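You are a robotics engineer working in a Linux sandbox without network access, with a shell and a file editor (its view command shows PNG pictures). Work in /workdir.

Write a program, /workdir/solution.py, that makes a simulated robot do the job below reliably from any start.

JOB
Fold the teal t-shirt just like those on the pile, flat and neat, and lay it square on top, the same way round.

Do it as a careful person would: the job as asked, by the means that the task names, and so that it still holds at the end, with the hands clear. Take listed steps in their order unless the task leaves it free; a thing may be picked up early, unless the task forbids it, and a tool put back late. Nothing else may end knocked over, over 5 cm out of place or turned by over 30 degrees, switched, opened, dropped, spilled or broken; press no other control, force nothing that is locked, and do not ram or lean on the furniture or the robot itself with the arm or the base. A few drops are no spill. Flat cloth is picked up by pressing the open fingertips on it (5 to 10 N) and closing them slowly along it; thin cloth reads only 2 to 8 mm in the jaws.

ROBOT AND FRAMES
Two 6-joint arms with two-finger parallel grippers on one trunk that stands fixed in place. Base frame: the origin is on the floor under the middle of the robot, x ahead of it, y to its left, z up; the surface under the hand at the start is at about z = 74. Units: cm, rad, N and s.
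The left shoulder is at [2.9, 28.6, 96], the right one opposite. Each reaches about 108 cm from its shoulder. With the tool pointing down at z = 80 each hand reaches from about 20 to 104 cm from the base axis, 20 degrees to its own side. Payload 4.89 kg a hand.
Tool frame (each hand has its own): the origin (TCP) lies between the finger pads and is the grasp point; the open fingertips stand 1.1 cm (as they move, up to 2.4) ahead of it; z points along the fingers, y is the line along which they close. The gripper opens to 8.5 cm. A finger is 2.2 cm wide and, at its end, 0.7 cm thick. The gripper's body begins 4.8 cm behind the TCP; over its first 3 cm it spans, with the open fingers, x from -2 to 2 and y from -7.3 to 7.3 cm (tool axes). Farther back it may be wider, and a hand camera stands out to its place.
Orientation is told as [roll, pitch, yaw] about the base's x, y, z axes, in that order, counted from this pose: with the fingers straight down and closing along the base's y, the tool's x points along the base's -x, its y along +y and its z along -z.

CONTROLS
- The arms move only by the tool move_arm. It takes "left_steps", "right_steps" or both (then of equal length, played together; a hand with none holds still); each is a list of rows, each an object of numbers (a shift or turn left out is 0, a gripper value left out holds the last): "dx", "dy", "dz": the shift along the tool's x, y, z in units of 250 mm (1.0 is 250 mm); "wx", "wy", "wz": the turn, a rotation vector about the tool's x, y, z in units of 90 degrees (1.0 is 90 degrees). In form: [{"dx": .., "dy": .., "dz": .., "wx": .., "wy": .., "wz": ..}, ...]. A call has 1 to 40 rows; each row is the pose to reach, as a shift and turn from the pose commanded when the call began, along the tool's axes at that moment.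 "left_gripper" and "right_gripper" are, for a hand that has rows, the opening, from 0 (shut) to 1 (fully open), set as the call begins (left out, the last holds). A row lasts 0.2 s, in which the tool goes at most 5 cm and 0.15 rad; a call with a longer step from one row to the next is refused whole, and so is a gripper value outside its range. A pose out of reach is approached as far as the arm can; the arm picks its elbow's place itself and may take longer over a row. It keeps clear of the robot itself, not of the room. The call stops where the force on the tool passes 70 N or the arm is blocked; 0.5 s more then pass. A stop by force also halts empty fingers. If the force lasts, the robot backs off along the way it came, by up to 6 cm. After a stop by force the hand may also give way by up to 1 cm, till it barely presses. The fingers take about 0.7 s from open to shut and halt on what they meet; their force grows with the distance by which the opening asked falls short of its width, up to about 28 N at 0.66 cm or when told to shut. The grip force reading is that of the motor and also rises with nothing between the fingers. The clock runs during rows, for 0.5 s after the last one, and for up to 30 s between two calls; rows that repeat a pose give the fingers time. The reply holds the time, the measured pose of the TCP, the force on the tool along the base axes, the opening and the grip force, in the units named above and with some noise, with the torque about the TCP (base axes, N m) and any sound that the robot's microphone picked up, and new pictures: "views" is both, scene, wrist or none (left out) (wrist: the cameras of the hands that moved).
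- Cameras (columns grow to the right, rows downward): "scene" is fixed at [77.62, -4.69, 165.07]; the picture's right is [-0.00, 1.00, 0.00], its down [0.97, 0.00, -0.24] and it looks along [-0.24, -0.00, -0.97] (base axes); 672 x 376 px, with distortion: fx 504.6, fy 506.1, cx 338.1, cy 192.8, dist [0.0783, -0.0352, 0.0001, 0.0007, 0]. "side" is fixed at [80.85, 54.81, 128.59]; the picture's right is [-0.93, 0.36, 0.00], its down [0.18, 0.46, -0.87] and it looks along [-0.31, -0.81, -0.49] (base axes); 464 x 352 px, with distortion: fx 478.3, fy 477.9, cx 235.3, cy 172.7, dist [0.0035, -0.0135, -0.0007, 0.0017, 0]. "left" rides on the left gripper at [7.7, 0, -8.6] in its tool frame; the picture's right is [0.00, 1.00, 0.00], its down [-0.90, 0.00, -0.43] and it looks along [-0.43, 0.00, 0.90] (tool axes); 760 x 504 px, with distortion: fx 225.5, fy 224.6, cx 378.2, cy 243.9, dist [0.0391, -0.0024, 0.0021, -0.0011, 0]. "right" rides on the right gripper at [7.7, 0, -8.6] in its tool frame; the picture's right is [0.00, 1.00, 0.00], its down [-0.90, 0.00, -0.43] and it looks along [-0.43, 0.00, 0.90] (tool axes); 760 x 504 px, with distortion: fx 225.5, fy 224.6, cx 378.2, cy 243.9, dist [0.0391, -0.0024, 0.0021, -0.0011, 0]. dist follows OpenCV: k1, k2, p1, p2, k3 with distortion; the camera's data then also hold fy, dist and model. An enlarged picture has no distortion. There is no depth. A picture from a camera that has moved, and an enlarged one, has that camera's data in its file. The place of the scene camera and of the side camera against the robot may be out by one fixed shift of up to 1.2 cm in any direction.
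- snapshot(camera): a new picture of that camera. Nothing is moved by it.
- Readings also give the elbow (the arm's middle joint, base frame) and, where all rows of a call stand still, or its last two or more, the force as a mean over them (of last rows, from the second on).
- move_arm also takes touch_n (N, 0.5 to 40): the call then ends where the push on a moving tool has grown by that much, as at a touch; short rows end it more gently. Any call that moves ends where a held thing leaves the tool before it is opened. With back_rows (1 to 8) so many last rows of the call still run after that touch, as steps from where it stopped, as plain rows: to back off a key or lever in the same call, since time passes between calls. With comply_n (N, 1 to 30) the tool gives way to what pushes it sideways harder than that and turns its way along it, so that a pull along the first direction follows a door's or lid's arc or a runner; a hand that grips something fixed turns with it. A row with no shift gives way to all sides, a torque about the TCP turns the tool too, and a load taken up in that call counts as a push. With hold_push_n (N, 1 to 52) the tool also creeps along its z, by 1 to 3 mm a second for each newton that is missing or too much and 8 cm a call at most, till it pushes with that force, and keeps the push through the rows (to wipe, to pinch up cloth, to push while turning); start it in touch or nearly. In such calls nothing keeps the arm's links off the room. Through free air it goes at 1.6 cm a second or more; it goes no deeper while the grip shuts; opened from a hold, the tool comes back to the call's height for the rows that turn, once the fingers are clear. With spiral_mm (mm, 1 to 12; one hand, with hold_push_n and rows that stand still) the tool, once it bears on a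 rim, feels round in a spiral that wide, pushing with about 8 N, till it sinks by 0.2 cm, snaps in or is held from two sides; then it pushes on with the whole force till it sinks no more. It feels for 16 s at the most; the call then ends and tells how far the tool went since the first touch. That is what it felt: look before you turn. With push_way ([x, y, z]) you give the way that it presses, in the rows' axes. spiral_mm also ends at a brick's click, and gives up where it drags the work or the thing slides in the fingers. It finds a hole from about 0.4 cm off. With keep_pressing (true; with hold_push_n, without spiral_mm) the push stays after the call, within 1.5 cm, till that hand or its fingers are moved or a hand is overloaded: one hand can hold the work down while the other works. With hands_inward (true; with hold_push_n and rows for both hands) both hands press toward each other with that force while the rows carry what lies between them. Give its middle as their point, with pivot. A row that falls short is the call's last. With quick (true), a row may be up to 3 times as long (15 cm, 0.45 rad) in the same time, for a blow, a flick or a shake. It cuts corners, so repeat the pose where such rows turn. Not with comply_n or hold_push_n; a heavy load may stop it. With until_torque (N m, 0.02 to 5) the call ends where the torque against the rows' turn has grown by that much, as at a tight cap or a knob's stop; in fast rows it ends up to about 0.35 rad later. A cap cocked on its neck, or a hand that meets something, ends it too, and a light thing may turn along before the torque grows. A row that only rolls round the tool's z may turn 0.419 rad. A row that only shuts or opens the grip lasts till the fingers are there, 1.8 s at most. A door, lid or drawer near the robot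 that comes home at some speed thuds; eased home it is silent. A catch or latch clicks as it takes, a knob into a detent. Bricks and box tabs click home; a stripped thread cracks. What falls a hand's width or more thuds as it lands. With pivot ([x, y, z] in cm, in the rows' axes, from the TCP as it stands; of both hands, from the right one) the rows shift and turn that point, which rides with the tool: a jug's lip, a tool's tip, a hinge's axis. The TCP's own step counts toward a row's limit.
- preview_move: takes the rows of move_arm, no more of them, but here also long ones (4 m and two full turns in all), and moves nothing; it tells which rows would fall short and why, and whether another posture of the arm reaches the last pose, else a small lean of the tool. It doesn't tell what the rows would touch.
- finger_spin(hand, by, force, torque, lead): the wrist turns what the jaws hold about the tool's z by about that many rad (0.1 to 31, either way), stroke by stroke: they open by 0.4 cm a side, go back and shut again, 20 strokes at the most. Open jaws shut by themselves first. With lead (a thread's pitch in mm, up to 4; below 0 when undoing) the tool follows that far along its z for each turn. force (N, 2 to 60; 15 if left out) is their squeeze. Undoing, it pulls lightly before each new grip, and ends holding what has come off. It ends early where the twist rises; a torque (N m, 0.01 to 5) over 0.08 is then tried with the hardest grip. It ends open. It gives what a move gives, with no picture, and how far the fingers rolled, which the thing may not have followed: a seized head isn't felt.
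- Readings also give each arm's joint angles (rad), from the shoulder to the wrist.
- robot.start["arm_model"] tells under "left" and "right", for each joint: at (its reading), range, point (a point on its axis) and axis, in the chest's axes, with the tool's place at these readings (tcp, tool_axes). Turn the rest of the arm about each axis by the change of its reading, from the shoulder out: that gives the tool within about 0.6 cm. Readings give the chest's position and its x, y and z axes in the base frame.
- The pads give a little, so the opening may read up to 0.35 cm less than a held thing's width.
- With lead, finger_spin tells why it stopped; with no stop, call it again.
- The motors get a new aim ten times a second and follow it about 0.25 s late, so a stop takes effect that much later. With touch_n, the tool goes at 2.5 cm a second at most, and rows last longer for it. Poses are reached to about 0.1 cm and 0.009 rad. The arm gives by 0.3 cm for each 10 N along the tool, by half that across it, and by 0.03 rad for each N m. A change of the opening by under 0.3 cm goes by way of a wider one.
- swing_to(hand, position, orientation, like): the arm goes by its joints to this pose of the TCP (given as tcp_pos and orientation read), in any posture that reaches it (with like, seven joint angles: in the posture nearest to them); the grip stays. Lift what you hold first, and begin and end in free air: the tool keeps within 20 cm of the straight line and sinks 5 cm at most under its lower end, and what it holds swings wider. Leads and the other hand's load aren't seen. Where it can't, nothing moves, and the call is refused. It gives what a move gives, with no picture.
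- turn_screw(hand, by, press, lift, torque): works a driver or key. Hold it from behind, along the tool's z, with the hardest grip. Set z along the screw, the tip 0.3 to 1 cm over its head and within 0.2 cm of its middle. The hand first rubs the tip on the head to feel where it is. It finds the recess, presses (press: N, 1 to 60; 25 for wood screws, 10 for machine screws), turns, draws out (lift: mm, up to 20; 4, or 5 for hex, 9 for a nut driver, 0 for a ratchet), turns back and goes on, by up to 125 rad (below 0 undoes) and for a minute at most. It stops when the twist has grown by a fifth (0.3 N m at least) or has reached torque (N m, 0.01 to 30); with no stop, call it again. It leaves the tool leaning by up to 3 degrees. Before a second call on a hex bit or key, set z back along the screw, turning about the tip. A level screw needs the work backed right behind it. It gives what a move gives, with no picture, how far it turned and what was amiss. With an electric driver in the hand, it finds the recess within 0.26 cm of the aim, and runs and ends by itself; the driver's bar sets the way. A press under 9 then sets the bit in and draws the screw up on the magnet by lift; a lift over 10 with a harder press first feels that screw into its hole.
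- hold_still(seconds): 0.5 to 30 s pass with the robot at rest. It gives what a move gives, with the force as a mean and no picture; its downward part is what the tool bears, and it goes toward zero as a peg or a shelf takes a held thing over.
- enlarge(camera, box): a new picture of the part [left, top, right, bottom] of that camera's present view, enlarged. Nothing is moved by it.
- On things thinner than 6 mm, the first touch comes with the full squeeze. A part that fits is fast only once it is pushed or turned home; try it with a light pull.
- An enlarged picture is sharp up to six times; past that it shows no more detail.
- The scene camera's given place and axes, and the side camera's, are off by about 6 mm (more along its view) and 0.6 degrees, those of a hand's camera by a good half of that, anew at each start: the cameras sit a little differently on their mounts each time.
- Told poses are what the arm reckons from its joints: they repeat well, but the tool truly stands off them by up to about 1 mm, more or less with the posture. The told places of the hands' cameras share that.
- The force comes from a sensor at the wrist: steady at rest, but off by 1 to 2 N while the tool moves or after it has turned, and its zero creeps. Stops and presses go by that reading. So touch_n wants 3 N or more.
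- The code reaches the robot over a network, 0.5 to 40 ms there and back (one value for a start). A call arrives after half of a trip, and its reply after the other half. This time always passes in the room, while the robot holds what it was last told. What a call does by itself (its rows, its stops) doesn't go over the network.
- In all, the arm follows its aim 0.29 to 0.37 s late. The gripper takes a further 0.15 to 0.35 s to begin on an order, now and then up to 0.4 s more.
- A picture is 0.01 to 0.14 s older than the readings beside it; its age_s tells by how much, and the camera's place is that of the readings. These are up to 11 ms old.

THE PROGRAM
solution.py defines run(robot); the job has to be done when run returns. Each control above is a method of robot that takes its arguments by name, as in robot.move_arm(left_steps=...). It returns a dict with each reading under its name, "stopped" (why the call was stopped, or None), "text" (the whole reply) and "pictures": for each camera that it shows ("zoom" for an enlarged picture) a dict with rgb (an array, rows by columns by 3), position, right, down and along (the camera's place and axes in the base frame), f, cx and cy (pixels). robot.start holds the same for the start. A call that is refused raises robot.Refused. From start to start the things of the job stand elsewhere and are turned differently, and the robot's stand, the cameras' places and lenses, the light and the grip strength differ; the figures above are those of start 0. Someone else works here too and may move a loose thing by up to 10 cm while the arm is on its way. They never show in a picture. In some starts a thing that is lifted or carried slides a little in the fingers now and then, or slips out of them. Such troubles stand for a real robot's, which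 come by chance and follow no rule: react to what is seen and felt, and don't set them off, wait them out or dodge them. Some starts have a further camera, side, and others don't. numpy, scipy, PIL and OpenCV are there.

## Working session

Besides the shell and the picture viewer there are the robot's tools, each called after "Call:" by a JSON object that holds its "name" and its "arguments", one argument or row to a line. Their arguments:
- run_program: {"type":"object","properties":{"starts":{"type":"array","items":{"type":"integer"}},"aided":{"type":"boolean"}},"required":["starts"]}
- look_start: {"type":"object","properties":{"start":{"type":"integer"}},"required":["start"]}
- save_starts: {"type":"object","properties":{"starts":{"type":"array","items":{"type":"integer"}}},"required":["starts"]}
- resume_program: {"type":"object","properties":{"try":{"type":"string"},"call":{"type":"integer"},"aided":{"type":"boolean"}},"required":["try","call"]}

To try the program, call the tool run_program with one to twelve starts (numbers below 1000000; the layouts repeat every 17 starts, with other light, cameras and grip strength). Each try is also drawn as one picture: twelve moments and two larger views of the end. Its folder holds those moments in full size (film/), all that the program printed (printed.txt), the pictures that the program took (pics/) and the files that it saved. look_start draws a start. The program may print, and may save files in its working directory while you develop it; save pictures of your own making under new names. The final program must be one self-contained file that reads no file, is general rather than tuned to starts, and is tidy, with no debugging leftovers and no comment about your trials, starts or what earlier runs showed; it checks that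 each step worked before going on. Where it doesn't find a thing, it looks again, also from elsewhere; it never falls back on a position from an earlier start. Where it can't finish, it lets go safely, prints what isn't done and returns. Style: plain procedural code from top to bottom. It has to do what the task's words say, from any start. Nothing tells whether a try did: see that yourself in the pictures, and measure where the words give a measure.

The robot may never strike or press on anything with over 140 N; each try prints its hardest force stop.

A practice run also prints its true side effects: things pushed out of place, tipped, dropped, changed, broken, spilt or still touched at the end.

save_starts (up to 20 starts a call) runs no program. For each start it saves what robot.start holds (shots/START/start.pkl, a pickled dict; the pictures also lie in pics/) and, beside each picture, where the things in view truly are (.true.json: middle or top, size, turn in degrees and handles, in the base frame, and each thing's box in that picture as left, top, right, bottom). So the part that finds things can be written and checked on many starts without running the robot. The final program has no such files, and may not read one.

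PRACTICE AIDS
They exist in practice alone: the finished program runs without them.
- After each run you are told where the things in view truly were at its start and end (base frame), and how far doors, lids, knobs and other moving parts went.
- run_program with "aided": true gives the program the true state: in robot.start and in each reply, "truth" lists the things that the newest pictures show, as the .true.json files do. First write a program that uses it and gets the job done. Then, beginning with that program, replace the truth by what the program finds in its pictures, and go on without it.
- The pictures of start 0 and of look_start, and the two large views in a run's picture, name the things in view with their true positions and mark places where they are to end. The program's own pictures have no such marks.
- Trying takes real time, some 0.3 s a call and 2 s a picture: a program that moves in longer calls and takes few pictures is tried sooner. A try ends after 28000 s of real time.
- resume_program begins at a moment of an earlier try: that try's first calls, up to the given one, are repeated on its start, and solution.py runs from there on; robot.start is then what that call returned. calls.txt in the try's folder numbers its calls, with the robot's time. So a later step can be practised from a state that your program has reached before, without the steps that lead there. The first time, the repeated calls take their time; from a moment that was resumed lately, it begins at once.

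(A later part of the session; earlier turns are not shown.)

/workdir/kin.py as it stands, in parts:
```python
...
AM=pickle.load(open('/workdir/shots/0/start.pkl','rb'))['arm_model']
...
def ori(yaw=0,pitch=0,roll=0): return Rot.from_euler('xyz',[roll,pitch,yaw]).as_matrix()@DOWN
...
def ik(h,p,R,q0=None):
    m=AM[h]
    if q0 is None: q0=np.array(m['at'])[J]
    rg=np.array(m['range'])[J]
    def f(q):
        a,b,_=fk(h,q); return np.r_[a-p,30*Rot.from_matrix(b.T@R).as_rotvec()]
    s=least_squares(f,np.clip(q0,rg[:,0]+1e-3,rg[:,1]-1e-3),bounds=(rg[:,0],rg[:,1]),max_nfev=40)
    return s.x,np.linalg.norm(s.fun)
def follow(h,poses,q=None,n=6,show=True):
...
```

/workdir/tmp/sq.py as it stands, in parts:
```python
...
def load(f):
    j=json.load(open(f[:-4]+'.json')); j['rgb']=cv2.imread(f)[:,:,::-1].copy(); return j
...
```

```bash
cd /workdir && sed -n 720,1010p prog.py; cat dev.py; cat fake2.py
```

```text
                      for hand, (place, yaw) in grips.items()}, 2)
        let_go(robot, SIDE)


def fold_over(robot, grips, inward, opening):
    """Pinch the cloth and turn it over in an arc; False if it could not be pinched.

    grips: hand -> (place, yaw, a point on the crease, height at the end).
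    """
    if not pinch(robot, {hand: grip[:2] for hand, grip in grips.items()}, opening, inward=inward):
        return False
    ways = {}
    for hand, (place, yaw, crease, end_height) in grips.items():
        start = place + inward * opening / 2
        radius = (crease - start) @ inward
        ways[hand] = [tip_at(start + inward * radius * ((1 - np.cos(np.pi * part)) / 2 + part),
                             0.8 * radius * np.sin(np.pi * part) + end_height * np.sqrt(part), yaw, -0.5 * part * inward)
                      for part in np.arange(1, 9) / 8]
    carry(robot, ways, 3)
    let_go(robot, grips, 3)
    return True


def fold_side(robot, shirt, frame, hand):
    """Fold one side and its sleeve onto the back; returns the new patch and frame, or None."""
    side = SIDE[hand]
    crease = pile['width'] / 2 + V.get('crease', 0.1)
    for _ in range(3):
        yaw = jaw_yaw(frame[1])
        sleeve, corner = outermost(shirt, frame, side, 0.25, 26, 35), outermost(shirt, frame, side, -0.5, 1.5, 4)
        staying = shirt['outline'][side * to_frame(frame, shirt['outline'])[0] < 6]
        turned = fold_over(robot, {hand: (sleeve, yaw, to_table(frame, side * crease, 0), 1.8),
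                                   OTHER[hand]: (corner, yaw, to_table(frame, side * (crease - 0.25 + 0.25 * side), 0), 1.0)},
                           -side * frame[1], 3.0)
        shirt = find_shirt(overview(robot), 0.6)
        if shirt is None:
            return None
        frame = follow(frame, staying, shirt)
        if turned:
            break
    reach = side_reach(shirt, frame, np.arange(2, 38, 2))[side < 0]
    log('side', reach)  #DEV
    return (shirt, frame) if max(reach.max() - crease, crease - reach[6:].min()) < V.get('tol', 1.8) else None


def fold_hem_up(robot, shirt, frame):
    """Fold the strip in two, hem onto the shoulders; returns its frame, or None."""
    for _ in range(3):
        across, up = to_frame(frame, shirt['outline'])
        crease = to_table(frame, 0, SHIRT_LENGTH - pile['length'] - V.get('longer', 1.1))
        left, right = side_reach(shirt, frame, [2.5])
        half = max((left[0] + right[0]) / 2 - 2, 6.5)
        grips = {}
        for hand, side in SIDE.items():
            out = (left[0] - right[0]) / 2 + side * half
            edge = np.min(up[abs(across - out) < 1], initial=2.0)
            grips[hand] = to_table(frame, out, edge + V.get('cross_in', 0.9)), jaw_yaw(frame[2], -side * QUARTER), crease, 2.4
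        if fold_over(robot, grips, frame[2], V.get('cross_op', 3.5)):
            return frame
        outline = shirt['outline']
        shirt = find_shirt(overview(robot), 0.6)
        if shirt is None:
            return None
        frame = follow(frame, outline, shirt)
    return None


def fold(robot, shirt, frame):
    """Smooth the spread shirt and fold it; returns the frame that it was folded in, or None."""
    flat = shirt, frame
    for _ in range(2):
        for smoothing in (draw_out_sleeves, draw_out_hem):
            smoothing(robot, *flat)
            flat = look_flat(robot)
            robot.enlarge(camera='left', box=[120, 0, 560, 290])  #DEV
            if not flat:
                return None
        if find_collar(*flat) is not None:
            break
    for hand in SIDE:
        flat = fold_side(robot, *flat, hand)
        if not flat:
            return None
    robot.enlarge(camera='left', box=[170, 0, 470, 290])  #DEV
    return fold_hem_up(robot, *flat)


def measure_packet(robot, frame):
    """The frame at the middle of the folded edge, the width and the length of a well folded shirt, or None."""
    packet = find_shirt(overview(robot), 1.2)
    robot.enlarge(camera='left', box=[200, 0, 460, 200])  #DEV
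    if packet is None:
        return None
    across, up = to_frame(frame, packet['outline'])
    log('packet', float(np.ptp(up)), *side_reach(packet, frame, np.linspace(up.min() + 3, up.max() - 6, 6)), float(np.ptp(across)))  #DEV
    if abs(np.ptp(up) - pile['length']) > V.get('tol', 2.0) or abs(np.ptp(across) - pile['width']) > V.get('tol', 2.0) + 0.5:
        return None
    beside_fold = across[up < up.min() + 4]
    seen = (beside_fold.max() + beside_fold.min()) / 2
    middle = seen if abs(seen) > 1 else 0.0
    edge = np.median(up[(abs(across - middle) < 7) & (up < up.min() + 4)])
    return (to_table(frame, middle, edge), frame[1], frame[2]), np.ptp(beside_fold), up.max() - edge


# ---------------------------------------------------------------- laying it on the pile

def slide_pile(robot, by):
    """Push the pile along its length, with the left hand's open fingers against its lowest shirt."""
    frame = pile['frame']
    way = np.sign(by)
    start = -way * (pile['length'] / 2 + 1)

    def pushing(up, height):
        lean = (0.3 if way > 0 else 0.05) * frame[2]
        position, axes = tip_at(to_table(frame, 0, up), height, jaw_yaw(frame[1]), lean)
        return position + (FINGERTIP - OPEN_FINGERTIP) * axes[:, 2], axes

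    go_above(robot, {'left': pushing(start - 3 * way, 12)})
    move(robot, {'left': [pushing(start - 3 * way, 8)]}, FULL_OPENING)
    move(robot, {'left': [pushing(up, 0.4) for up in (start - 3 * way, start + by, start + by - 2 * way)]}, step=1.5)
    move(robot, {'left': [pushing(start + by - 2 * way, 12)]})
    pile['frame'] = to_table(frame, 0, by), frame[1], frame[2]
    pile['flowers'] = pile['flowers'] + by * frame[2]
    pile['slid'] += by


def right_reach():
    """How far past the pile's centre, toward its collar, the right hand can bring its corner of the packet."""
    offset = to_table(pile['frame'], 2.5 - pile['width'] / 2, 0) - ARM_BASE['right']
    return np.sqrt(RIGHT_REACH ** 2 - (offset @ pile['frame'][1]) ** 2) - offset @ pile['frame'][2]


def scoop(robot, frame, half):
    """Slide one finger of each hand under a corner of the packet's folded edge and close on it."""
    def lower_fingers(way):
        ways = {}
        for hand, side in SIDE.items():
            inward = np.cos(SLANT) * frame[2] - side * np.sin(SLANT) * frame[1]
            ways[hand] = []
            for short, height, half_opening in way:
                position, axes = tip_at(to_table(frame, side * half, BITE - V.get('bias', 0.3) * side) - short * inward, height,
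                                        jaw_yaw(inward, QUARTER), 0.75 * inward)
                ways[hand].append((position + axes[:, 1] * np.sign(axes[2, 1]) * (half_opening + 0.7), axes))
        return ways

    go_above(robot, {hand: tip_at(frame[0] + [8, 16 * side], 22, QUARTER + side * SLANT) for hand, side in SIDE.items()})
    move(robot, lower_fingers([(6.5, 9, 2.2)]), 4.4)
    move(robot, lower_fingers([(6, 0.3, 2.2), (4.5, 0, 2.2), (0, 0, 2.2)]), step=2)
    move(robot, lower_fingers([(0, 0, half_opening) for half_opening in (2.2, 2.2, 1.5, 0.8, 0.6, 0.6)]), 0)
    if all(holds(hand) for hand in SIDE):
        return True
    move(robot, lower_fingers([(0, 0, 2.2), (0, 0, 2.2), (5, 0.5, 2.2)]), 4.4, step=1)
    return False


def packet_ways(middle, forward, half, way):
    """Both hands on the corners of the packet's folded edge. way: (ahead of middle, height, lean) for each point."""
    ways = {}
    for hand, side in SIDE.items():
        ways[hand] = []
        for ahead, height, lean in way:
            axes = tool_axes(jaw_yaw(forward, QUARTER), lean * forward) @ Rotation.from_euler('y', side * SLANT).as_matrix()
            tip = np.r_[middle + ahead * forward + side * half * left_of(forward), TABLE + height]
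            ways[hand].append((tip - FINGERTIP * axes[:, 2], axes))
    return ways


def lay_on_pile(robot, frame, half, length):
    """Hang the packet by its folded edge and lay it on the pile, which turns its front up.

    The collar comes down a little too far out, so that the last pull draws all layers straight.
    """
    top = pile['height']
    hanging = length - BITE
    clear = top + hanging + 3.5
    if not carry(robot, packet_ways(frame[0], -frame[2], half, [(-4, 6, -0.7), (-9, 14, -0.4), (-14, clear, 0)]), 3):
        return False
    centre, _, forward = pile['frame']
    far, near = min(length / 2 + V.get('over', -1.5), right_reach()), length / 2 - hanging + V.get('ahead', 0.65)
    if not carry(robot, packet_ways(centre, forward, half, [(far - 6, clear, 0.7), (far, clear - 2, 1.1)]), 3.5):
        return False
    log('HANG', far, near, length, [[t.get(k) for k in ('centre', 'neck')] for t in readings.get('truth') or [] if t['name'] == 'teal t-shirt'])  #DEV
    for lean in (V.get('end_lean', 0.65), 0.5, 0.35):
        laying = packet_ways(centre, forward, half, [(far, top + hanging - 1.5, 1.1), (far - 4, top + hanging - 6, 1.05),
                                                     (near + 2.5, top + 3.6, lean + 0.1), (near, top + V.get('end_h', 1.9), lean)])
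        leaving = packet_ways(centre, forward, half + 2, [(near - 5, top + 2.2, lean - 0.1), (near - 5, top + 10, 0.2)])
        if within_reach(robot, {hand: laying[hand] + leaving[hand] for hand in SIDE}):
            break
    log('LEAN', lean)  #DEV
    if not carry(robot, laying, 2.5):
        return False
    let_go(robot, SIDE, 2.5)
    move(robot, leaving)
    park(robot, 'right')
    return True


def pat_flat(robot):
    """Press the top of the pile down with the left hand's fingertips, row by row."""
    frame, top = pile['frame'], pile['height']
    yaw = jaw_yaw(frame[1])
    spots = [(to_table(frame, across, up), height) for up, height in ((-8.5, 1.1), (-3, 1.5), (2, 1.6)) for across in (-4.5, 4.5)]
    go_above(robot, {'left': tip_at(spots[0][0], top + 12, yaw)})
    move(robot, {'left': [tip_at(place, top + level, yaw) for place, height in spots for level in (5, height, height, 5)]},
         4.5, step=2)


def lies_square(robot):
    """Whether the pile still has the outline of one folded shirt, with a new print whole and in place on top."""
    found = find_pile(look_at_pile(robot), pile['height'] + 1)
    robot.enlarge(camera='left', box=[250, 40, 510, 290])  #DEV
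    if found is None:
        return False
    growth = found['width'] - pile['width'], found['length'] - pile['length']
    log('END', np.array(growth), float(to_frame(found['frame'], found['flowers'])[0]), found['print tip'] - pile['print tip'], found['print area'] / pile['print area'], float(found['frame'][2] @ pile['frame'][1]))  #DEV
    if V.pop('reject', 0): return False  #DEV
    return (max(growth) < 3.2 and found['frame'][2] @ pile['frame'][2] > 0.97
            and abs(to_frame(found['frame'], found['flowers'])[0]) < 2
            and 0.5 < found['print tip'] - pile['print tip'] < 4.5 and found['print area'] > 0.85 * pile['print area'])


def push_pile_back(robot):
    if pile.get('slid', 0) < -2.5:
        slide_pile(robot, 0.7 - pile['slid'])


def stack(robot, frame):
    """Put the folded shirt on the pile, which is drawn within reach for that if need be; True if it lies square."""
    if measure_pile(robot) and right_reach() < pile['length'] / 2 - 3:
        slide_pile(robot, right_reach() - pile['length'] / 2 + 1.5)
        measure_pile(robot)
    for _ in range(3):
        packet = measure_packet(robot, frame)
        if packet is None:
            return False
        edge, width, length = packet
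        if scoop(robot, edge, width / 2 - V.get('corner_in', 2.5)):
            break
    else:
        return False
    if not (lay_on_pile(robot, edge, width / 2 - V.get('corner_in', 2.5) + V.get('taut', -0.2), length) and lies_square(robot)):
        return False
    pat_flat(robot)
    push_pile_back(robot)
    return lies_square(robot)


# ---------------------------------------------------------------- the job

def do_job(robot):
    """Returns what is left undone, or None."""
    if not survey(robot):
        return 'the pile was not found, so the shirt is neither folded nor stacked'
    variant(robot)  #DEV
    calibrate_cameras(robot)
    for _ in range(V.get('attempts', 4)):
        flat = spread(robot)
        if not flat:
            return 'the shirt could not be spread flat, so it is neither folded nor stacked'
        robot.enlarge(camera='left', box=[120, 0, 560, 290])  #DEV
        frame = fold(robot, *flat)
        if frame and stack(robot, frame):
            return None
        log('AGAIN')  #DEV
    return 'the shirt does not lie neatly folded on the pile'


def clear_hands(robot):
    """Lower whatever is still held onto the table, leave the pile where it was and take the hands away."""
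    holding = [hand for hand in SIDE if holds(hand)]
    if holding:
        move(robot, {hand: [tip_at((45, 12 * SIDE[hand]), 30, hand_yaw(hand)), tip_at((45, 12 * SIDE[hand]), 6, hand_yaw(hand))]
                     for hand in holding})
        let_go(robot, holding)
    go_above(robot, {hand: parked(hand) for hand in SIDE})
    push_pile_back(robot)
    park(robot, 'left')


def run(robot):
    readings.update(robot.start)
    for hand in SIDE:
        aim[hand] = measured_pose(hand)
    try:
        undone = do_job(robot)
    except robot.Refused as refusal:
        undone = f'a move was refused ({refusal}), so the shirt is not on the pile'
    after(robot)  #DEV
    clear_hands(robot)
    print(f'Not done: {undone}.' if undone else 'Done: the shirt lies folded on the pile.')


def variant(robot):
    import json
    P = {0:(74.4,35.5,-89),1:(80,44.5,-68),2:(61.9,40,-78),3:(72.1,29.9,-121),4:(76.2,45.7,-98),5:(68.2,44.6,-87),6:(63.2,35.1,-81),7:(66.6,40.9,-114),8:(71.3,43.9,-70),9:(77.8,37.1,-110),10:(62.8,37.4,-61),11:(63.7,39.5,-67),12:(70.5,28.4,-73),13:(60.9,33.8,-105),14:(57.2,50.2,-90),15:(57.3,48.7,-100),16:(71.9,44.5,-67)}
    me = np.r_[pile['frame'][0], (np.degrees(np.arctan2(*pile['frame'][2][::-1])) - 90)]
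    k = min(P, key=lambda k: np.linalg.norm((me - P[k]) * [1, 1, 0.3]))
    vs = json.load(open('/workdir/tmp/variants.json'))
    V.update(vs['all']); V.update(vs.get(str(k), {}))
    log('variant', k, np.array(me - P[k]), V)


def side_view(robot):
    c, across, up = pile['frame']
    yaw = np.arctan2(across[1], across[0])
    go_above(robot, {'left': parked('left')})
    take_pictures(robot, {'right': tip_at(c - 19 * across, 16, yaw, 1.0 * across)})
    robot.enlarge(camera='right', box=[240, 60, 520, 250])


def after(robot):
    if 'frame' not in pile or any(holds(h) for h in SIDE): return
    if V.get('side', 1): side_view(robot)


plain_carry = carry
seen_calls = {}


def carry(robot, ways, step=4.6):
    import inspect
    names = [f.function for f in inspect.stack()[1:3]]
    name = names[1] if names[0] == 'carry_level' else names[0]
    seen_calls[name] = seen_calls.get(name, 0) + 1
    for n, k, hands, part in V.get('drop', []):
        if n == name and k == seen_calls[name]:
            poses = sample_ways(ways, step)
            move(robot, {h: p[:max(1, int(len(p) * part))] for h, p in poses.items()}, 0, step + 0.3)
            log('DROP', n, k, hands)
            hands = [h for h in hands if h in ways]
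            move(robot, {h: [aim[h]] * 3 for h in hands}, 5)
            move(robot, {h: [aim[h]] * 3 for h in hands}, 0)
            return False
    return plain_carry(robot, ways, step)
"""Dry run with drawn pictures: scripted cloth outlines, reach model, no physics."""
import pickle, json, sys, os, numpy as np, cv2, kin
from scipy.spatial.transform import Rotation as Rot
PILES={0:(74.4,35.5,-89),1:(80,44.5,-68),2:(61.9,40,-78),3:(72.1,29.9,-121),4:(76.2,45.7,-98),5:(68.2,44.6,-87),6:(63.2,35.1,-81),7:(66.6,40.9,-114),8:(71.3,43.9,-70),9:(77.8,37.1,-110),10:(62.8,37.4,-61),11:(63.7,39.5,-67),12:(70.5,28.4,-73),13:(60.9,33.8,-105),14:(57.2,50.2,-90),15:(57.3,48.7,-100),16:(71.9,44.5,-67)}
half=[(0,1.1),(3,0.8),(5.2,0),(6.3,1.4),(10,3.2),(13.7,4.7),(17,6.2),(19.5,12),(18,20),(15.8,19),(15.8,42),(0,42)]
def flat(l=99,r=99,n=99,y0=0):
    P=np.array(half+[(-a,d) for a,d in half[::-1]]); return np.c_[29.5+np.minimum(P[:,1],n),y0+np.clip(P[:,0],-r,l)]
def stages(y0):
  return [[(84.7,-12.3),(84.7,-7.3),(80.5,-7),(82.5,-3),(82,3),(74,5),(68,4),(63.5,-2),(67,-5),(63,-9),(68,-10),(73,-16),(80.5,-12.5)],
  [(38,25),(41,25),(54,-20),(50,-17),(44,-21),(36,-20),(31,-5)],
  [(33,22),(33,-21),(51,-8),(50,-11),(60,-10),(58,12),(48,19)],
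  [(33,23),(33,-22),(39,-18),(56,-21),(62,9),(40,14)],
  flat(y0=y0),flat(y0=y0),flat(y0=y0),flat(9.4,y0=y0),flat(9.4,9.4,y0=y0),flat(9.4,9.4,22.9,y0=y0),[]]
CAMERR={'left':[0.5,-0.3,0],'right':[-0.2,0.6,0]}
class Refused(Exception): pass
class Fake:
    Refused=Refused
    def __init__(s,n,y0=0):
        s.start=pickle.load(open(f'/workdir/shots/{n}/start.pkl','rb')); s.st=dict(s.start); s.k=n
        s.q={h:np.array(s.start[h+'_joint angles'])[kin.J] for h in ('left','right')}; s.n=0; s.stage=0; s.polys=stages(y0)
    def picture(s,h):
        p=dict(s.start['pictures'][h]); p0=np.array(s.st[h+'_tcp_pos']); R=Rot.from_euler('xyz',s.st[h+'_orientation']).as_matrix()@kin.DOWN
        p.update(position=p0+R@[7.7,0,-8.6],right=R@[0,1,0],down=R@[-0.9028,0,-0.43],along=R@[-0.43,0,0.9028])
        told=p['position']; p['position']=told+R@np.array(CAMERR[h])
        import vis
        im=np.zeros((504,760,3),np.uint8); im[:]=(200,160,110)
        def draw(P,z,c):
            P=np.array(P,float); P=np.vstack([np.linspace(a,b,8) for a,b in zip(P,np.roll(P,-1,0))])
            uv=vis.project(dict(p,dist=np.array(p['dist'])),np.c_[P,P[:,0]*0+z]); uv=uv[np.isfinite(uv).all(1)]
            if len(uv): cv2.fillPoly(im,[(uv*16).astype(np.int32)],c,cv2.LINE_AA,4)
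        x,y,a=PILES[s.k]; a=np.radians(a+90); u=np.array([np.cos(a),np.sin(a)]); e=np.array([-u[1],u[0]]); T=lambda a,d: np.array([x,y])+a*e+(11.45-d)*u
        for z in (75,76,77,78.2): draw([T(*q) for q in [(0,1.1),(5.2,0),(9.4,3),(9.4,22.9),(-9.4,22.9),(-9.4,3),(-5.2,0)]],z,(50,150,145))
        for a,d,r in ((0,15.2,4.3),(4.6,19,2.2),(-4.6,19,2.4)): draw([T(a+r*np.cos(t),d+r*np.sin(t)) for t in np.arange(12)*np.pi/6],78.2,(240,210,220))
        P=s.polys[min(s.stage,len(s.polys)-1)]
        if len(P): draw(P,74.3 if s.stage<9 else 75.2,(50,150,145))
        p['rgb']=im; p['position']=told; return p
    def move_arm(s,**a):
        n=0; s.n+=1; closed=False
        for h in ('left','right'):
            rows=a.get(h+'_steps')
            if not rows: continue
            assert len(rows)<=40
            p0=np.array(s.st[h+'_tcp_pos']); R0=Rot.from_euler('xyz',s.st[h+'_orientation']).as_matrix()@kin.DOWN
            pp,RR=p0,R0; worst=0
            if a.get('touch_n') and abs(rows[-1]['dz'])<0.01: rows=rows[:1]; s.stop=True
            if a.get('touch_n') and abs(rows[-1]['dz'])>=0.01: rows=[r for r in rows if p0[2]-r['dz']*25>80.55] or rows[:1]
            for r in rows:
                p=p0+R0@np.array([r['dx'],r['dy'],r['dz']])*25; R=R0@Rot.from_rotvec(np.array([r['wx'],r['wy'],r['wz']])*np.pi/2).as_matrix()
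                assert np.linalg.norm(p-pp)<5.01 and Rot.from_matrix(RR.T@R).magnitude()<0.151
                pp,RR=p,R; s.q[h],e=kin.ik(h,p,R,s.q[h]); worst=max(worst,e)
            if worst>0.2: print('call',s.n,'stage',s.stage,h,'short by %.1f'%worst,p.round(),s.q[h].round(2))
            s.st[h+'_tcp_pos']=list(p.round(2).tolist()); s.st[h+'_orientation']=list(Rot.from_matrix(R@kin.DOWN).as_euler('xyz')); n=len(rows)
            s.st[h+'_contact_force']=[0,0,7]
            if h+'_gripper' in a:
                g=a[h+'_gripper']; closed|=g==0 and s.st[h+'_opening']>1
                s.st[h+'_opening']=max(0.3,g*8.5); s.st[h+'_finger_force']=20*(g==0)
        s.stage+=closed
        s.st['clock']+=n*0.2+0.5+1.0*closed; s.st['stopped']='touch' if a.get('touch_n') else None; s.st['text']=''
        s.st['pictures']={h:s.picture(h) for h in ('left','right') if a.get(h+'_steps')} if a.get('views') else {}
        return dict(s.st)
    def preview_move(s,**a):
        assert all(len(v)<=40 for v in a.values()); return dict(text='')
    def enlarge(s,**a): return dict(s.st)
    def snapshot(s,camera): return dict(s.st,pictures={camera:s.picture(camera)} if camera in ('left','right') else {})
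if __name__=='__main__':
    import importlib, solution
    os.chdir('/workdir/tmp'); open('log.txt','w')
    for n in map(int,sys.argv[1].split(',')):
        importlib.reload(solution); f=Fake(n,{3:-5,12:-5}.get(n,0)); solution.run(f); print(n,f.n,'calls')
```

```bash
cd /workdir && cat kin.py; grep -n "blocked" runs/029_start123/*.txt | cut -c1-600 | head; grep -h CAL runs/029_*/log.txt
```

```text
import numpy as np, pickle
from scipy.spatial.transform import Rotation as Rot
from scipy.optimize import least_squares
AM=pickle.load(open('/workdir/shots/0/start.pkl','rb'))['arm_model']
J=[0,1,3,4,5,6]
DOWN=np.diag([-1.,1,-1])
def ori(yaw=0,pitch=0,roll=0): return Rot.from_euler('xyz',[roll,pitch,yaw]).as_matrix()@DOWN
def fk(h,q):
    m=AM[h]; R=np.eye(3); t=np.zeros(3); pts=[]
    for j,a in zip(J,q):
        p=np.array(m['point'][j]); pts.append(R@p+t+[0,0,96])
        r=Rot.from_rotvec(np.array(m['axis'][j])*(a-m['at'][j])).as_matrix()
        t=t+R@(p-r@p); R=R@r
    return R@np.array(m['tcp'])+t+[0,0,96], R@np.array(m['tool_axes']).T, pts
def ik(h,p,R,q0=None):
    m=AM[h]
    if q0 is None: q0=np.array(m['at'])[J]
    rg=np.array(m['range'])[J]
    def f(q):
        a,b,_=fk(h,q); return np.r_[a-p,30*Rot.from_matrix(b.T@R).as_rotvec()]
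    s=least_squares(f,np.clip(q0,rg[:,0]+1e-3,rg[:,1]-1e-3),bounds=(rg[:,0],rg[:,1]),max_nfev=40)
    return s.x,np.linalg.norm(s.fun)
def follow(h,poses,q=None,n=6,show=True):
    if q is None: q=np.array(AM[h]['at'])[J]
    for p,R in poses:
        p=np.array(p,float); a,b,_=fk(h,q); w=Rot.from_matrix(b.T@R).as_rotvec(); worst=0
        for t in np.arange(1,n+1)/n:
            q,e=ik(h,a+(p-a)*t,b@Rot.from_rotvec(w*t).as_matrix(),q); worst=max(worst,e)
        pts=fk(h,q)[2]
        if show: print(h,p,'q',q.round(2),'err %.1f worst %.1f'%(e,worst),'elbow',pts[2].round(),'w1',pts[3].round(),'w2',pts[4].round())
    return q
def frame(z,x):
    z=np.array(z,float);z/=np.linalg.norm(z);x=np.array(x,float);x-=z*(x@z);x/=np.linalg.norm(x)
    return np.stack([x,np.cross(z,x),z],1)
runs/029_start123/log.txt:15:t=22.2 stopped in row 3 (left hand): the arm was blocked; the commanded pose  ('l', [79.65, 51.59, 116.95], [-1.6, -1.0, -0.6], 3.57, 0.0)
runs/029_start123/log.txt:17:t=24.9 stopped in row 3 (left hand): the arm was blocked; the commanded pose  right hand out of reach, approached as far as the arm can: row 2 (row 2: joint 3 at its end (1 is at the shoulder); short by 0.9 cm and 0.14 rad) ('l', [79.46, 51.39, 116.45], [-1.1, -0.7, 0.6], 3.57, 0.2) ('r', [73.92, 6.42, 110.25], [-0.2, 0.9, 1.1], 3.57, 0.1)
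CAL left [0.02, 0.36] 272.38 272.44 [-0.05, 0.04, -0.08]
CAL right [-0.0, -0.03] 262.12 261.81 [0.04, -0.09, -0.03]
CAL left [0.05, -0.15] 271.12 270.38 [0.04, -0.02, -0.02]
CAL right [0.23, -0.11] 263.06 262.12 [0.1, 0.04, 0.06]
CAL left [0.26, 0.06] 265.81 266.19 [0.02, -0.03, 0.0]
CAL right [0.02, 0.27] 259.38 258.81 [-0.04, -0.03, -0.03]
CAL left [-0.4, -0.32] 285.0 285.38 [0.05, -0.03, 0.0]
CAL right [-0.48, 0.01] 280.0 279.75 [0.0, -0.01, -0.01]
CAL left [-0.03, -0.5] 265.62 267.12 [-0.04, 0.03, -0.02]
CAL right [0.39, -0.17] 256.62 254.75 [0.07, 0.06, 0.06]
CAL left [0.31, -0.08] 282.56 283.0 [0.04, 0.06, 0.0]
CAL right [0.04, -0.15] 256.12 255.81 [0.19, 0.06, 0.08]
CAL left [-0.24, -0.03] 272.12 272.62 [-0.08, -0.07, 0.03]
CAL right [-0.04, -0.44] 258.94 257.69 [0.05, 0.0, 0.1]
CAL left [0.8, -0.29] 265.31 264.88 [0.0, -0.03, -0.04]
CAL right [-0.46, 0.29] 259.44 260.06 [0.24, 0.14, 0.06]
CAL left [0.19, 0.12] 271.94 271.94 [0.09, -0.06, 0.04]
CAL right [-0.06, -0.5] 271.25 269.88 [0.21, 0.16, 0.15]
CAL left [0.34, -0.41] 270.81 270.5 [-0.06, -0.02, -0.07]
CAL right [0.04, -0.15] 256.88 254.38 [0.0, -0.01, 0.0]
```

```bash
cd /workdir && cat > tmp/calreach.py <<'EOF'
import sys; sys.path.insert(0,'/workdir')
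import kin, numpy as np
print(np.array(kin.AM['right']['range'])[kin.J].round(2))
def test(h,xy,H):
    out=[]
    q=np.array(kin.AM[h]['at'])[kin.J]
    for way in (-1,1):
        R=kin.ori(way*np.pi/2)
        p=np.array([xy[0],xy[1]+7.7*way,74+H+2.4])
        q=kin.follow(h,[(p-[5,0,0],kin.ori(0)),(p,R)],q,show=False)
        q,e=kin.ik(h,p,R,q)
        out.append((q.round(2).tolist(),round(e,2)))
    print(h,xy,H,out)
for H in (34,28):
    for xy in [(72.3,5.8),(68,5.8),(64,5.8),(62,5.8),(72.3,0.8),(62,-4.2),(58,-4.2)]:
        test('right',xy,H)
    for xy in [(80,44.5),(76,45.7),(77.8,37.1),(57,50),(70,28.4)]:
        test('left',xy,H)
EOF
python3 tmp/calreach.py
```

```text
[[-2.97  2.97]
 [-1.66  1.95]
 [ 0.03  2.86]
 [-1.15  4.76]
 [-2.97  2.97]
 [-3.05  3.05]]
right (72.3, 5.8) 34 [([0.37, 0.71, 0.7, 1.41, 1.57, 1.94], np.float64(0.0)), ([0.54, 1.08, 0.03, 1.16, 1.56, -1.03], np.float64(2.26))]
right (68, 5.8) 34 [([0.39, 0.59, 0.9, 1.49, 1.57, 1.96], np.float64(0.0)), ([0.57, 1.06, 0.03, 1.1, 1.57, -1.0], np.float64(0.08))]
right (64, 5.8) 34 [([0.41, 0.49, 1.05, 1.54, 1.57, 1.98], np.float64(0.0)), ([0.6, 0.82, 0.5, 1.32, 1.57, -0.98], np.float64(0.0))]
right (62, 5.8) 34 [([0.43, 0.45, 1.12, 1.56, 1.57, 2.0], np.float64(0.0)), ([0.61, 0.76, 0.61, 1.37, 1.57, -0.96], np.float64(0.0))]
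right (72.3, 0.8) 34 [([0.31, 0.62, 0.84, 1.47, 1.57, 1.88], np.float64(0.0)), ([0.49, 1.06, 0.03, 1.1, 1.57, -1.08], np.float64(0.17))]
right (62, -4.2) 34 [([0.28, 0.31, 1.31, 1.62, 1.57, 1.85], np.float64(0.0)), ([0.5, 0.54, 0.98, 1.52, 1.57, -1.08], np.float64(0.0))]
right (58, -4.2) 34 [([0.3, 0.22, 1.42, 1.64, 1.57, 1.87], np.float64(0.0)), ([0.52, 0.45, 1.11, 1.56, 1.57, -1.05], np.float64(0.0))]
left (80, 44.5) 34 [([-0.11, 0.6, 0.88, 1.48, 1.57, -1.68], np.float64(0.0)), ([-0.32, 0.61, 0.86, 1.47, 1.57, 1.25], np.float64(0.0))]
left (76, 45.7) 34 [([-0.14, 0.48, 1.07, 1.55, 1.57, -1.71], np.float64(0.0)), ([-0.35, 0.5, 1.03, 1.54, 1.57, 1.22], np.float64(0.0))]
left (77.8, 37.1) 34 [([-0.01, 0.56, 0.95, 1.5, 1.57, -1.58], np.float64(0.0)), ([-0.23, 0.53, 0.99, 1.52, 1.57, 1.34], np.float64(0.0))]
left (57, 50) 34 [([-0.27, 0.01, 1.67, 1.67, 1.57, -1.84], np.float64(0.0)), ([-0.55, 0.06, 1.61, 1.67, 1.57, 1.02], np.float64(0.0))]
left (70, 28.4) 34 [([0.12, 0.41, 1.17, 1.58, 1.57, -1.45], np.float64(0.0)), ([-0.12, 0.33, 1.28, 1.61, 1.57, 1.45], np.float64(0.0))]
right (72.3, 5.8) 28 [([0.37, 0.69, 0.88, 1.57, 1.57, 1.94], np.float64(0.0)), ([0.54, 1.15, 0.03, 1.19, 1.57, -1.03], np.float64(0.35))]
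right (68, 5.8) 28 [([0.39, 0.59, 1.06, 1.64, 1.57, 1.96], np.float64(0.0)), ([0.57, 0.91, 0.5, 1.41, 1.57, -1.0], np.float64(0.0))]
right (64, 5.8) 28 [([0.41, 0.5, 1.19, 1.69, 1.57, 1.98], np.float64(0.0)), ([0.6, 0.78, 0.72, 1.51, 1.57, -0.98], np.float64(0.0))]
right (62, 5.8) 28 [([0.43, 0.46, 1.26, 1.71, 1.57, 2.0], np.float64(0.0)), ([0.61, 0.74, 0.81, 1.54, 1.57, -0.96], np.float64(0.0))]
right (72.3, 0.8) 28 [([0.31, 0.62, 1.0, 1.62, 1.57, 1.88], np.float64(0.0)), ([0.49, 0.91, 0.49, 1.4, 1.57, -1.08], np.float64(0.0))]
right (62, -4.2) 28 [([0.28, 0.33, 1.44, 1.77, 1.57, 1.85], np.float64(0.0)), ([0.5, 0.54, 1.13, 1.67, 1.57, -1.08], np.float64(0.0))]
right (58, -4.2) 28 [([0.3, 0.25, 1.55, 1.79, 1.57, 1.87], np.float64(0.0)), ([0.52, 0.46, 1.25, 1.71, 1.57, -1.05], np.float64(0.0))]
left (80, 44.5) 28 [([-0.11, 0.6, 1.04, 1.64, 1.57, -1.68], np.float64(0.0)), ([-0.32, 0.61, 1.02, 1.63, 1.57, 1.25], np.float64(0.0))]
left (76, 45.7) 28 [([-0.14, 0.49, 1.21, 1.7, 1.57, -1.71], np.float64(0.0)), ([-0.35, 0.51, 1.18, 1.69, 1.57, 1.22], np.float64(0.0))]
left (77.8, 37.1) 28 [([-0.01, 0.56, 1.1, 1.66, 1.57, -1.58], np.float64(0.0)), ([-0.23, 0.53, 1.14, 1.67, 1.57, 1.34], np.float64(0.0))]
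left (57, 50) 28 [([-0.27, 0.03, 1.8, 1.83, 1.57, -1.84], np.float64(0.0)), ([-0.55, 0.09, 1.74, 1.82, 1.57, 1.02], np.float64(0.0))]
left (70, 28.4) 28 [([0.12, 0.42, 1.31, 1.73, 1.57, -1.45], np.float64(0.0)), ([-0.12, 0.34, 1.42, 1.76, 1.57, 1.45], np.float64(0.0))]
```

```bash
cd /workdir && ls runs/029_start123 runs/029_start123/pics | head -40; grep -l "blocked" runs/*/log.txt runs/*/calls.txt runs/*/printed.txt 2>/dev/null | head -30; sed -n 1,30p runs/029_start123/calls.txt | cut -c1-250
python3 - <<'EOF'
import pickle,glob
for n in range(17):
    s=pickle.load(open(f'shots/{n}/start.pkl','rb'))
    print(n,{k:[round(float(x),1) for x in v['position']] for k,v in s['pictures'].items() if k in('scene','side')})
EOF
```

```text
runs/029_start123:
calls.txt
film
film.png
log.txt
pics
printed.txt
solution.py

runs/029_start123/pics:
000_left.json
000_left.png
000_right.json
000_right.png
000_scene.json
000_scene.png
000_side.json
000_side.png
001_left.json
001_left.png
001_right.json
001_right.png
006_left.json
006_left.png
007_left.json
007_left.png
007_right.json
007_right.png
009_left.json
009_left.png
009_right.json
009_right.png
010_left.json
010_left.png
010_right.json
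010_right.png
014_left.json
014_left.png
014_right.json
014_right.png
runs/006_start9/log.txt
runs/010_start5/log.txt
runs/021_start9/log.txt
runs/029_start123/log.txt
1 1.9 s move_arm
2 4.9 s move_arm
3 6.0 s move_arm
4 8.6 s move_arm
5 10.8 s move_arm
6 13.6 s move_arm
7 17.1 s move_arm
8 20.8 s move_arm
9 22.2 s move_arm
10 24.0 s move_arm
11 24.9 s move_arm
12 28.9 s move_arm
13 30.5 s move_arm
14 33.1 s move_arm
15 36.1 s move_arm
16 39.2 s move_arm
17 46.5 s move_arm
18 48.4 s move_arm
19 51.4 s move_arm
20 52.8 s move_arm
21 56.1 s move_arm
22 58.3 s move_arm
23 61.6 s move_arm
24 63.0 s move_arm
25 66.1 s move_arm
26 67.7 s move_arm
27 71.2 s move_arm
28 75.4 s move_arm
29 76.9 s move_arm
30 80.2 s move_arm
0 {'scene': [77.6, -4.7, 165.1], 'side': [80.8, 54.8, 128.6]}
1 {'scene': [73.7, 9.0, 165.5], 'side': [37.2, -36.3, 151.9]}
2 {'scene': [34.3, 1.0, 165.1], 'side': [8.5, 55.7, 179.4]}
3 {'scene': [33.1, 6.2, 159.4], 'side': [65.4, 76.6, 156.0]}
4 {'scene': [79.8, 8.1, 163.6], 'side': [35.8, 47.0, 148.9]}
5 {'scene': [67.5, 0.1, 164.5], 'side': [65.8, 59.1, 139.6]}
6 {'scene': [75.3, 8.6, 170.6], 'side': [24.8, -34.0, 154.2]}
7 {'scene': [74.5, -0.9, 165.3], 'side': [87.0, 71.4, 173.7]}
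8 {'scene': [60.2, 7.0, 169.9], 'side': [33.3, 62.2, 132.8]}
9 {'scene': [34.2, -7.6, 155.0], 'side': [73.6, 55.0, 135.0]}
10 {'scene': [33.7, 7.6, 160.3], 'side': [68.4, 92.5, 150.0]}
11 {'scene': [70.5, 11.0, 163.8], 'side': [14.6, 52.1, 127.5]}
12 {'scene': [60.6, 12.5, 163.5], 'side': [26.0, 57.1, 132.0]}
13 {'scene': [72.8, -4.2, 159.8], 'side': [12.4, 49.7, 128.0]}
14 {'scene': [34.8, 17.1, 162.3], 'side': [66.6, -41.4, 152.0]}
15 {'scene': [31.9, -5.2, 168.4], 'side': [28.6, 73.3, 137.9]}
16 {'scene': [31.1, 11.0, 165.8], 'side': [30.0, 68.2, 130.1]}
```

```bash
cd /workdir && grep -h "blocked" runs/*/log.txt | cut -c1-330 | tail -30; ls runs/029_start123/film; for s in 119 120 121 122 123 124 125 126 127 128 129 130 131 132 133 134 135; do ls runs/029_start$s/pics/000_side.json 2>/dev/null; done
```

```text
t=92.9 real 2 stopped in row 1 (left hand): the arm was blocked (arm near the other  left hand out of reach, approached as far as the arm can: row 1 (row 1: the arm would meet the other arm; short by 3.4 cm and 0.017 rad) right hand out of reach, approached as far as the arm can: row 1 (row 1: the arm would meet the other arm; s
t=93.5 real 2 stopped in row 1 (left hand): the arm was blocked (arm near the other  left hand out of reach, approached as far as the arm can: row 1 (row 1: the arm would meet the other arm; short by 3.3 cm and 0.017 rad) right hand out of reach, approached as far as the arm can: row 1 (row 1: the arm would meet the other arm; s
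t=95.6 real 1 stopped in row 1 (left hand): the arm was blocked (arm near the other  left hand out of reach, approached as far as the arm can: row 1 (row 1: the arm would meet the other arm; short by 2.0 cm and 0.017 rad) right hand out of reach, approached as far as the arm can: row 1 (row 1: the arm would meet the other arm; s
t=98.3 real 4 stopped in row 2 (left hand): the arm was blocked (arm near the other  left hand out of reach, approached as far as the arm can: row 2 (row 2: the arm would meet the other arm; short by 3.2 cm and 0.035 rad) right hand out of reach, approached as far as the arm can: row 2 (row 2: the arm would meet the other arm; s
t=98.8 real 39 stopped in row 5 (right hand): the arm was blocked; the commanded pose left hand out of reach, approached as far as the arm can: row 5 (row 5: joint 3 at its end (1 is at the shoulder); short by 2.2 cm and 0.052 rad) right hand out of reach, approached as far as the arm can: row 5 (row 5: joint 3 at its end (1 is 
t=99.2 stopped in row 1 (left hand): the arm was blocked (arm near the other  left hand out of reach, approached as far as the arm can: row 1 (row 1: the arm would meet the other arm; short by 2.6 cm and 0.035 rad) right hand out of reach, approached as far as the arm can: row 1 (row 1: the arm would meet the other arm; short by
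t=99.8 stopped in row 1 (left hand): the arm was blocked (arm near the other  left hand out of reach, approached as far as the arm can: row 1 (row 1: the arm would meet the other arm; short by 3.5 cm and 0.052 rad) right hand out of reach, approached as far as the arm can: row 1 (row 1: the arm would meet the other arm; short by
t=22.2 stopped in row 3 (left hand): the arm was blocked; the commanded pose  ('l', [79.65, 51.59, 116.95], [-1.6, -1.0, -0.6], 3.57, 0.0)
t=24.9 stopped in row 3 (left hand): the arm was blocked; the commanded pose  right hand out of reach, approached as far as the arm can: row 2 (row 2: joint 3 at its end (1 is at the shoulder); short by 0.9 cm and 0.14 rad) ('l', [79.46, 51.39, 116.45], [-1.1, -0.7, 0.6], 3.57, 0.2) ('r', [73.92, 6.42, 110.25], [-0.2, 0.9, 1.1],
00_0s.png
01_21s.png
02_36s.png
03_58s.png
04_77s.png
05_96s.png
06_109s.png
07_132s.png
08_159s.png
09_191s.png
10_213s.png
11_250s.png
runs/029_start119/pics/000_side.json
runs/029_start120/pics/000_side.json
runs/029_start122/pics/000_side.json
runs/029_start123/pics/000_side.json
runs/029_start126/pics/000_side.json
runs/029_start127/pics/000_side.json
runs/029_start129/pics/000_side.json
runs/029_start130/pics/000_side.json
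runs/029_start131/pics/000_side.json
runs/029_start133/pics/000_side.json
runs/029_start134/pics/000_side.json
runs/029_start135/pics/000_side.json
```

```bash
cd /workdir && cat runs/029_start123/pics/000_side.json runs/029_start123/pics/000_scene.json | tr -d '\n ' | cut -c1-900; echo; python3 - <<'EOF'
from PIL import Image
import glob
fs=['runs/029_start123/film/01_21s.png','runs/029_start123/pics/000_side.png','runs/029_start123/pics/010_left.png']
ims=[Image.open(f).convert('RGB') for f in fs]
print([i.size for i in ims])
W=sum(i.width for i in ims);H=max(i.height for i in ims)
s=Image.new('RGB',(W,H));x=0
for i in ims: s.paste(i,(x,0));x+=i.width
s.save('tmp/a.png')
EOF
```

```text
{"position":[50.99,-40.63,142.18],"right":[0.8959,-0.4443,0.0],"down":[-0.2941,-0.5929,-0.7497],"along":[0.3331,0.6716,-0.6618],"f":478.3,"cx":235.3,"cy":172.7,"fy":477.9,"dist":[0.0035,-0.0135,-0.0007,0.0017,0],"model":"radial","age_s":0.052}{"position":[62.92,16.62,161.81],"right":[-0.9988,0.0493,0.0],"down":[0.0471,0.9535,-0.2976],"along":[-0.0147,-0.2973,-0.9547],"f":504.6,"cx":338.1,"cy":192.8,"fy":506.1,"dist":[0.0783,-0.0352,0.0001,0.0007,0],"model":"radial","age_s":0.033}

[(640, 400), (464, 352), (760, 504)]
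```

View /workdir/tmp/a.png

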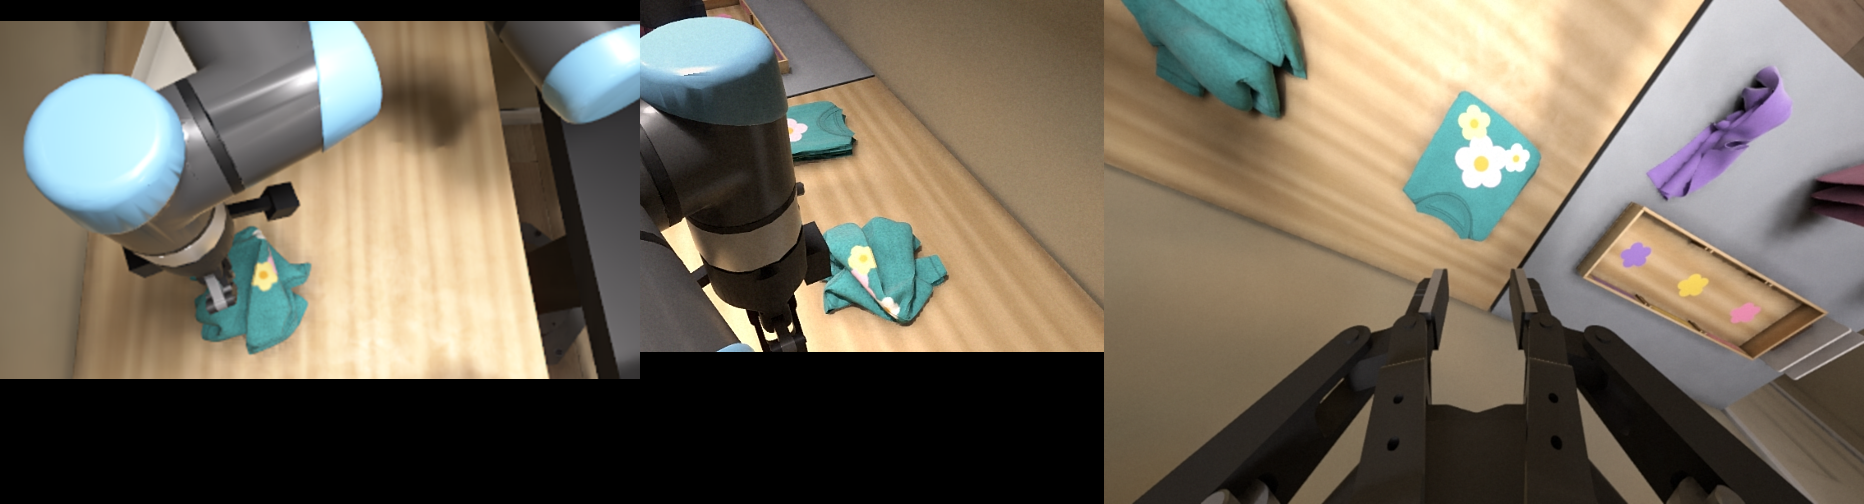

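```bash
cd /workdir && python3 - <<'EOF'
from PIL import Image
import json,kin,numpy as np
fs=['runs/029_start123/pics/%s.png'%n for n in ('001_left','001_right','009_left','009_right')]
ims=[Image.open(f).convert('RGB') for f in fs]
s=Image.new('RGB',(1520,1008))
for k,i in enumerate(ims): s.paste(i,(760*(k%2),504*(k//2)))
s.save('tmp/a.png')
for n in ('009_left','010_left'):
    j=json.load(open('runs/029_start123/pics/%s.json'%n)); print(j['position'],j['right'],j['along'])
j=json.load(open('runs/029_start123/pics/010_left.json'))
y=np.array(j['right']); yaw=np.arctan2(-y[0],y[1]); print(yaw)
kin.follow('left',[((76,37.85,110.4),kin.ori(-1.57)),((76,42,110.4),kin.ori(0)),((76,47.8,110.4),kin.ori(yaw)),((79.65,51.59,116.95),kin.ori(yaw))])
EOF
sed -n 13,18p runs/029_start123/log.txt | cut -c1-500; cat runs/029_start123/printed.txt
```

```text
[76.04, 45.67, 118.98] [1.0, 0.005, -0.0063] [-0.0036, -0.4291, -0.9033]
[69.19, 44.39, 119.0] [-0.4625, 0.8866, 0.0005] [0.3787, 0.198, -0.9041]
0.48082174889073986
left [ 76.    37.85 110.4 ] q [-0.13  0.48  1.07  1.55  1.57 -1.7 ] err 0.0 worst 0.0 elbow [ 26.  44. 134.] w1 [ 64.  49. 135.] w2 [ 66.  37. 135.]
left [ 76.   42.  110.4] q [-0.19  0.48  1.07  1.55  1.57 -0.19] err 0.0 worst 0.0 elbow [ 25.  45. 134.] w1 [ 64.  53. 135.] w2 [ 66.  40. 135.]
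left [ 76.   47.8 110.4] q [-0.27  0.48  1.06  1.55  1.57  0.21] err 0.0 worst 0.0 elbow [ 25.  47. 134.] w1 [ 63.  57. 135.] w2 [ 66.  45. 135.]
left [ 79.65  51.59 116.95] q [-0.31  0.64  0.64  1.28  1.57  0.17] err 0.0 worst 0.0 elbow [ 30.  49. 130.] w1 [ 66.  61. 141.] w2 [ 70.  49. 141.]
LOOK 17.1 [[[74.3, 5.8, 76.2], [[79.4, 6.5, 74.5], [77.6, 5.6, 74.2], [70.5, 11.5, 74.1], [82.7, -2.0, 74.1]], [69.5, 1.4, 74.2], 81.0, [[66.2, 11.7, 75.0], [73.6, -5.6, 76.0], [84.8, -1.4, 75.5], [82.5, 13.5, 74.2]]]] [([76.2, 45.7, 77.1], -98.0), ([77.2, 45.3, 75.0], -100.0)]
t=20.8  right hand out of reach, approached as far as the arm can: row 15 (row 15: joint 3 at its end (1 is at the shoulder); short by 0.8 cm and 0.14 rad) ('l', [76.03, 47.78, 110.41], [-1.2, -1.4, 0.0], 3.57, 0.1) ('r', [73.63, 6.6, 110.24], [-0.2, 0.3, 1.0], 3.57, 0.1)
t=22.2 stopped in row 3 (left hand): the arm was blocked; the commanded pose  ('l', [79.65, 51.59, 116.95], [-1.6, -1.0, -0.6], 3.57, 0.0)
t=24.0  right hand out of reach, approached as far as the arm can: row 1 (row 1: joint 3 at its end (1 is at the shoulder); short by 3.2 cm and 0.0 rad) ('r', [73.88, 6.21, 110.41], [0.1, 0.6, 0.9], 3.57, 0.1)
t=24.9 stopped in row 3 (left hand): the arm was blocked; the commanded pose  right hand out of reach, approached as far as the arm can: row 2 (row 2: joint 3 at its end (1 is at the shoulder); short by 0.9 cm and 0.14 rad) ('l', [79.46, 51.39, 116.45], [-1.1, -0.7, 0.6], 3.57, 0.2) ('r', [73.92, 6.42, 110.25], [-0.2, 0.9, 1.1], 3.57, 0.1)
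LOOK 24.9 [[[74.3, 5.8, 76.2], [[79.4, 6.5, 74.5], [77.6, 5.6, 74.2], [70.5, 11.5, 74.1], [82.7, -2.0, 74.1]], [69.5, 1.4, 74.2], 81.0, [[66.2, 11.7, 75.0], [73.6, -5.6, 76.0], [84.8, -1.4, 75.5], [82.5, 13.5, 74.2]]]] [([76.2, 45.7, 77.1], -98.0), ([77.2, 45.3, 75.0], -100.0)]
Done: the shirt lies folded on the pile.
```

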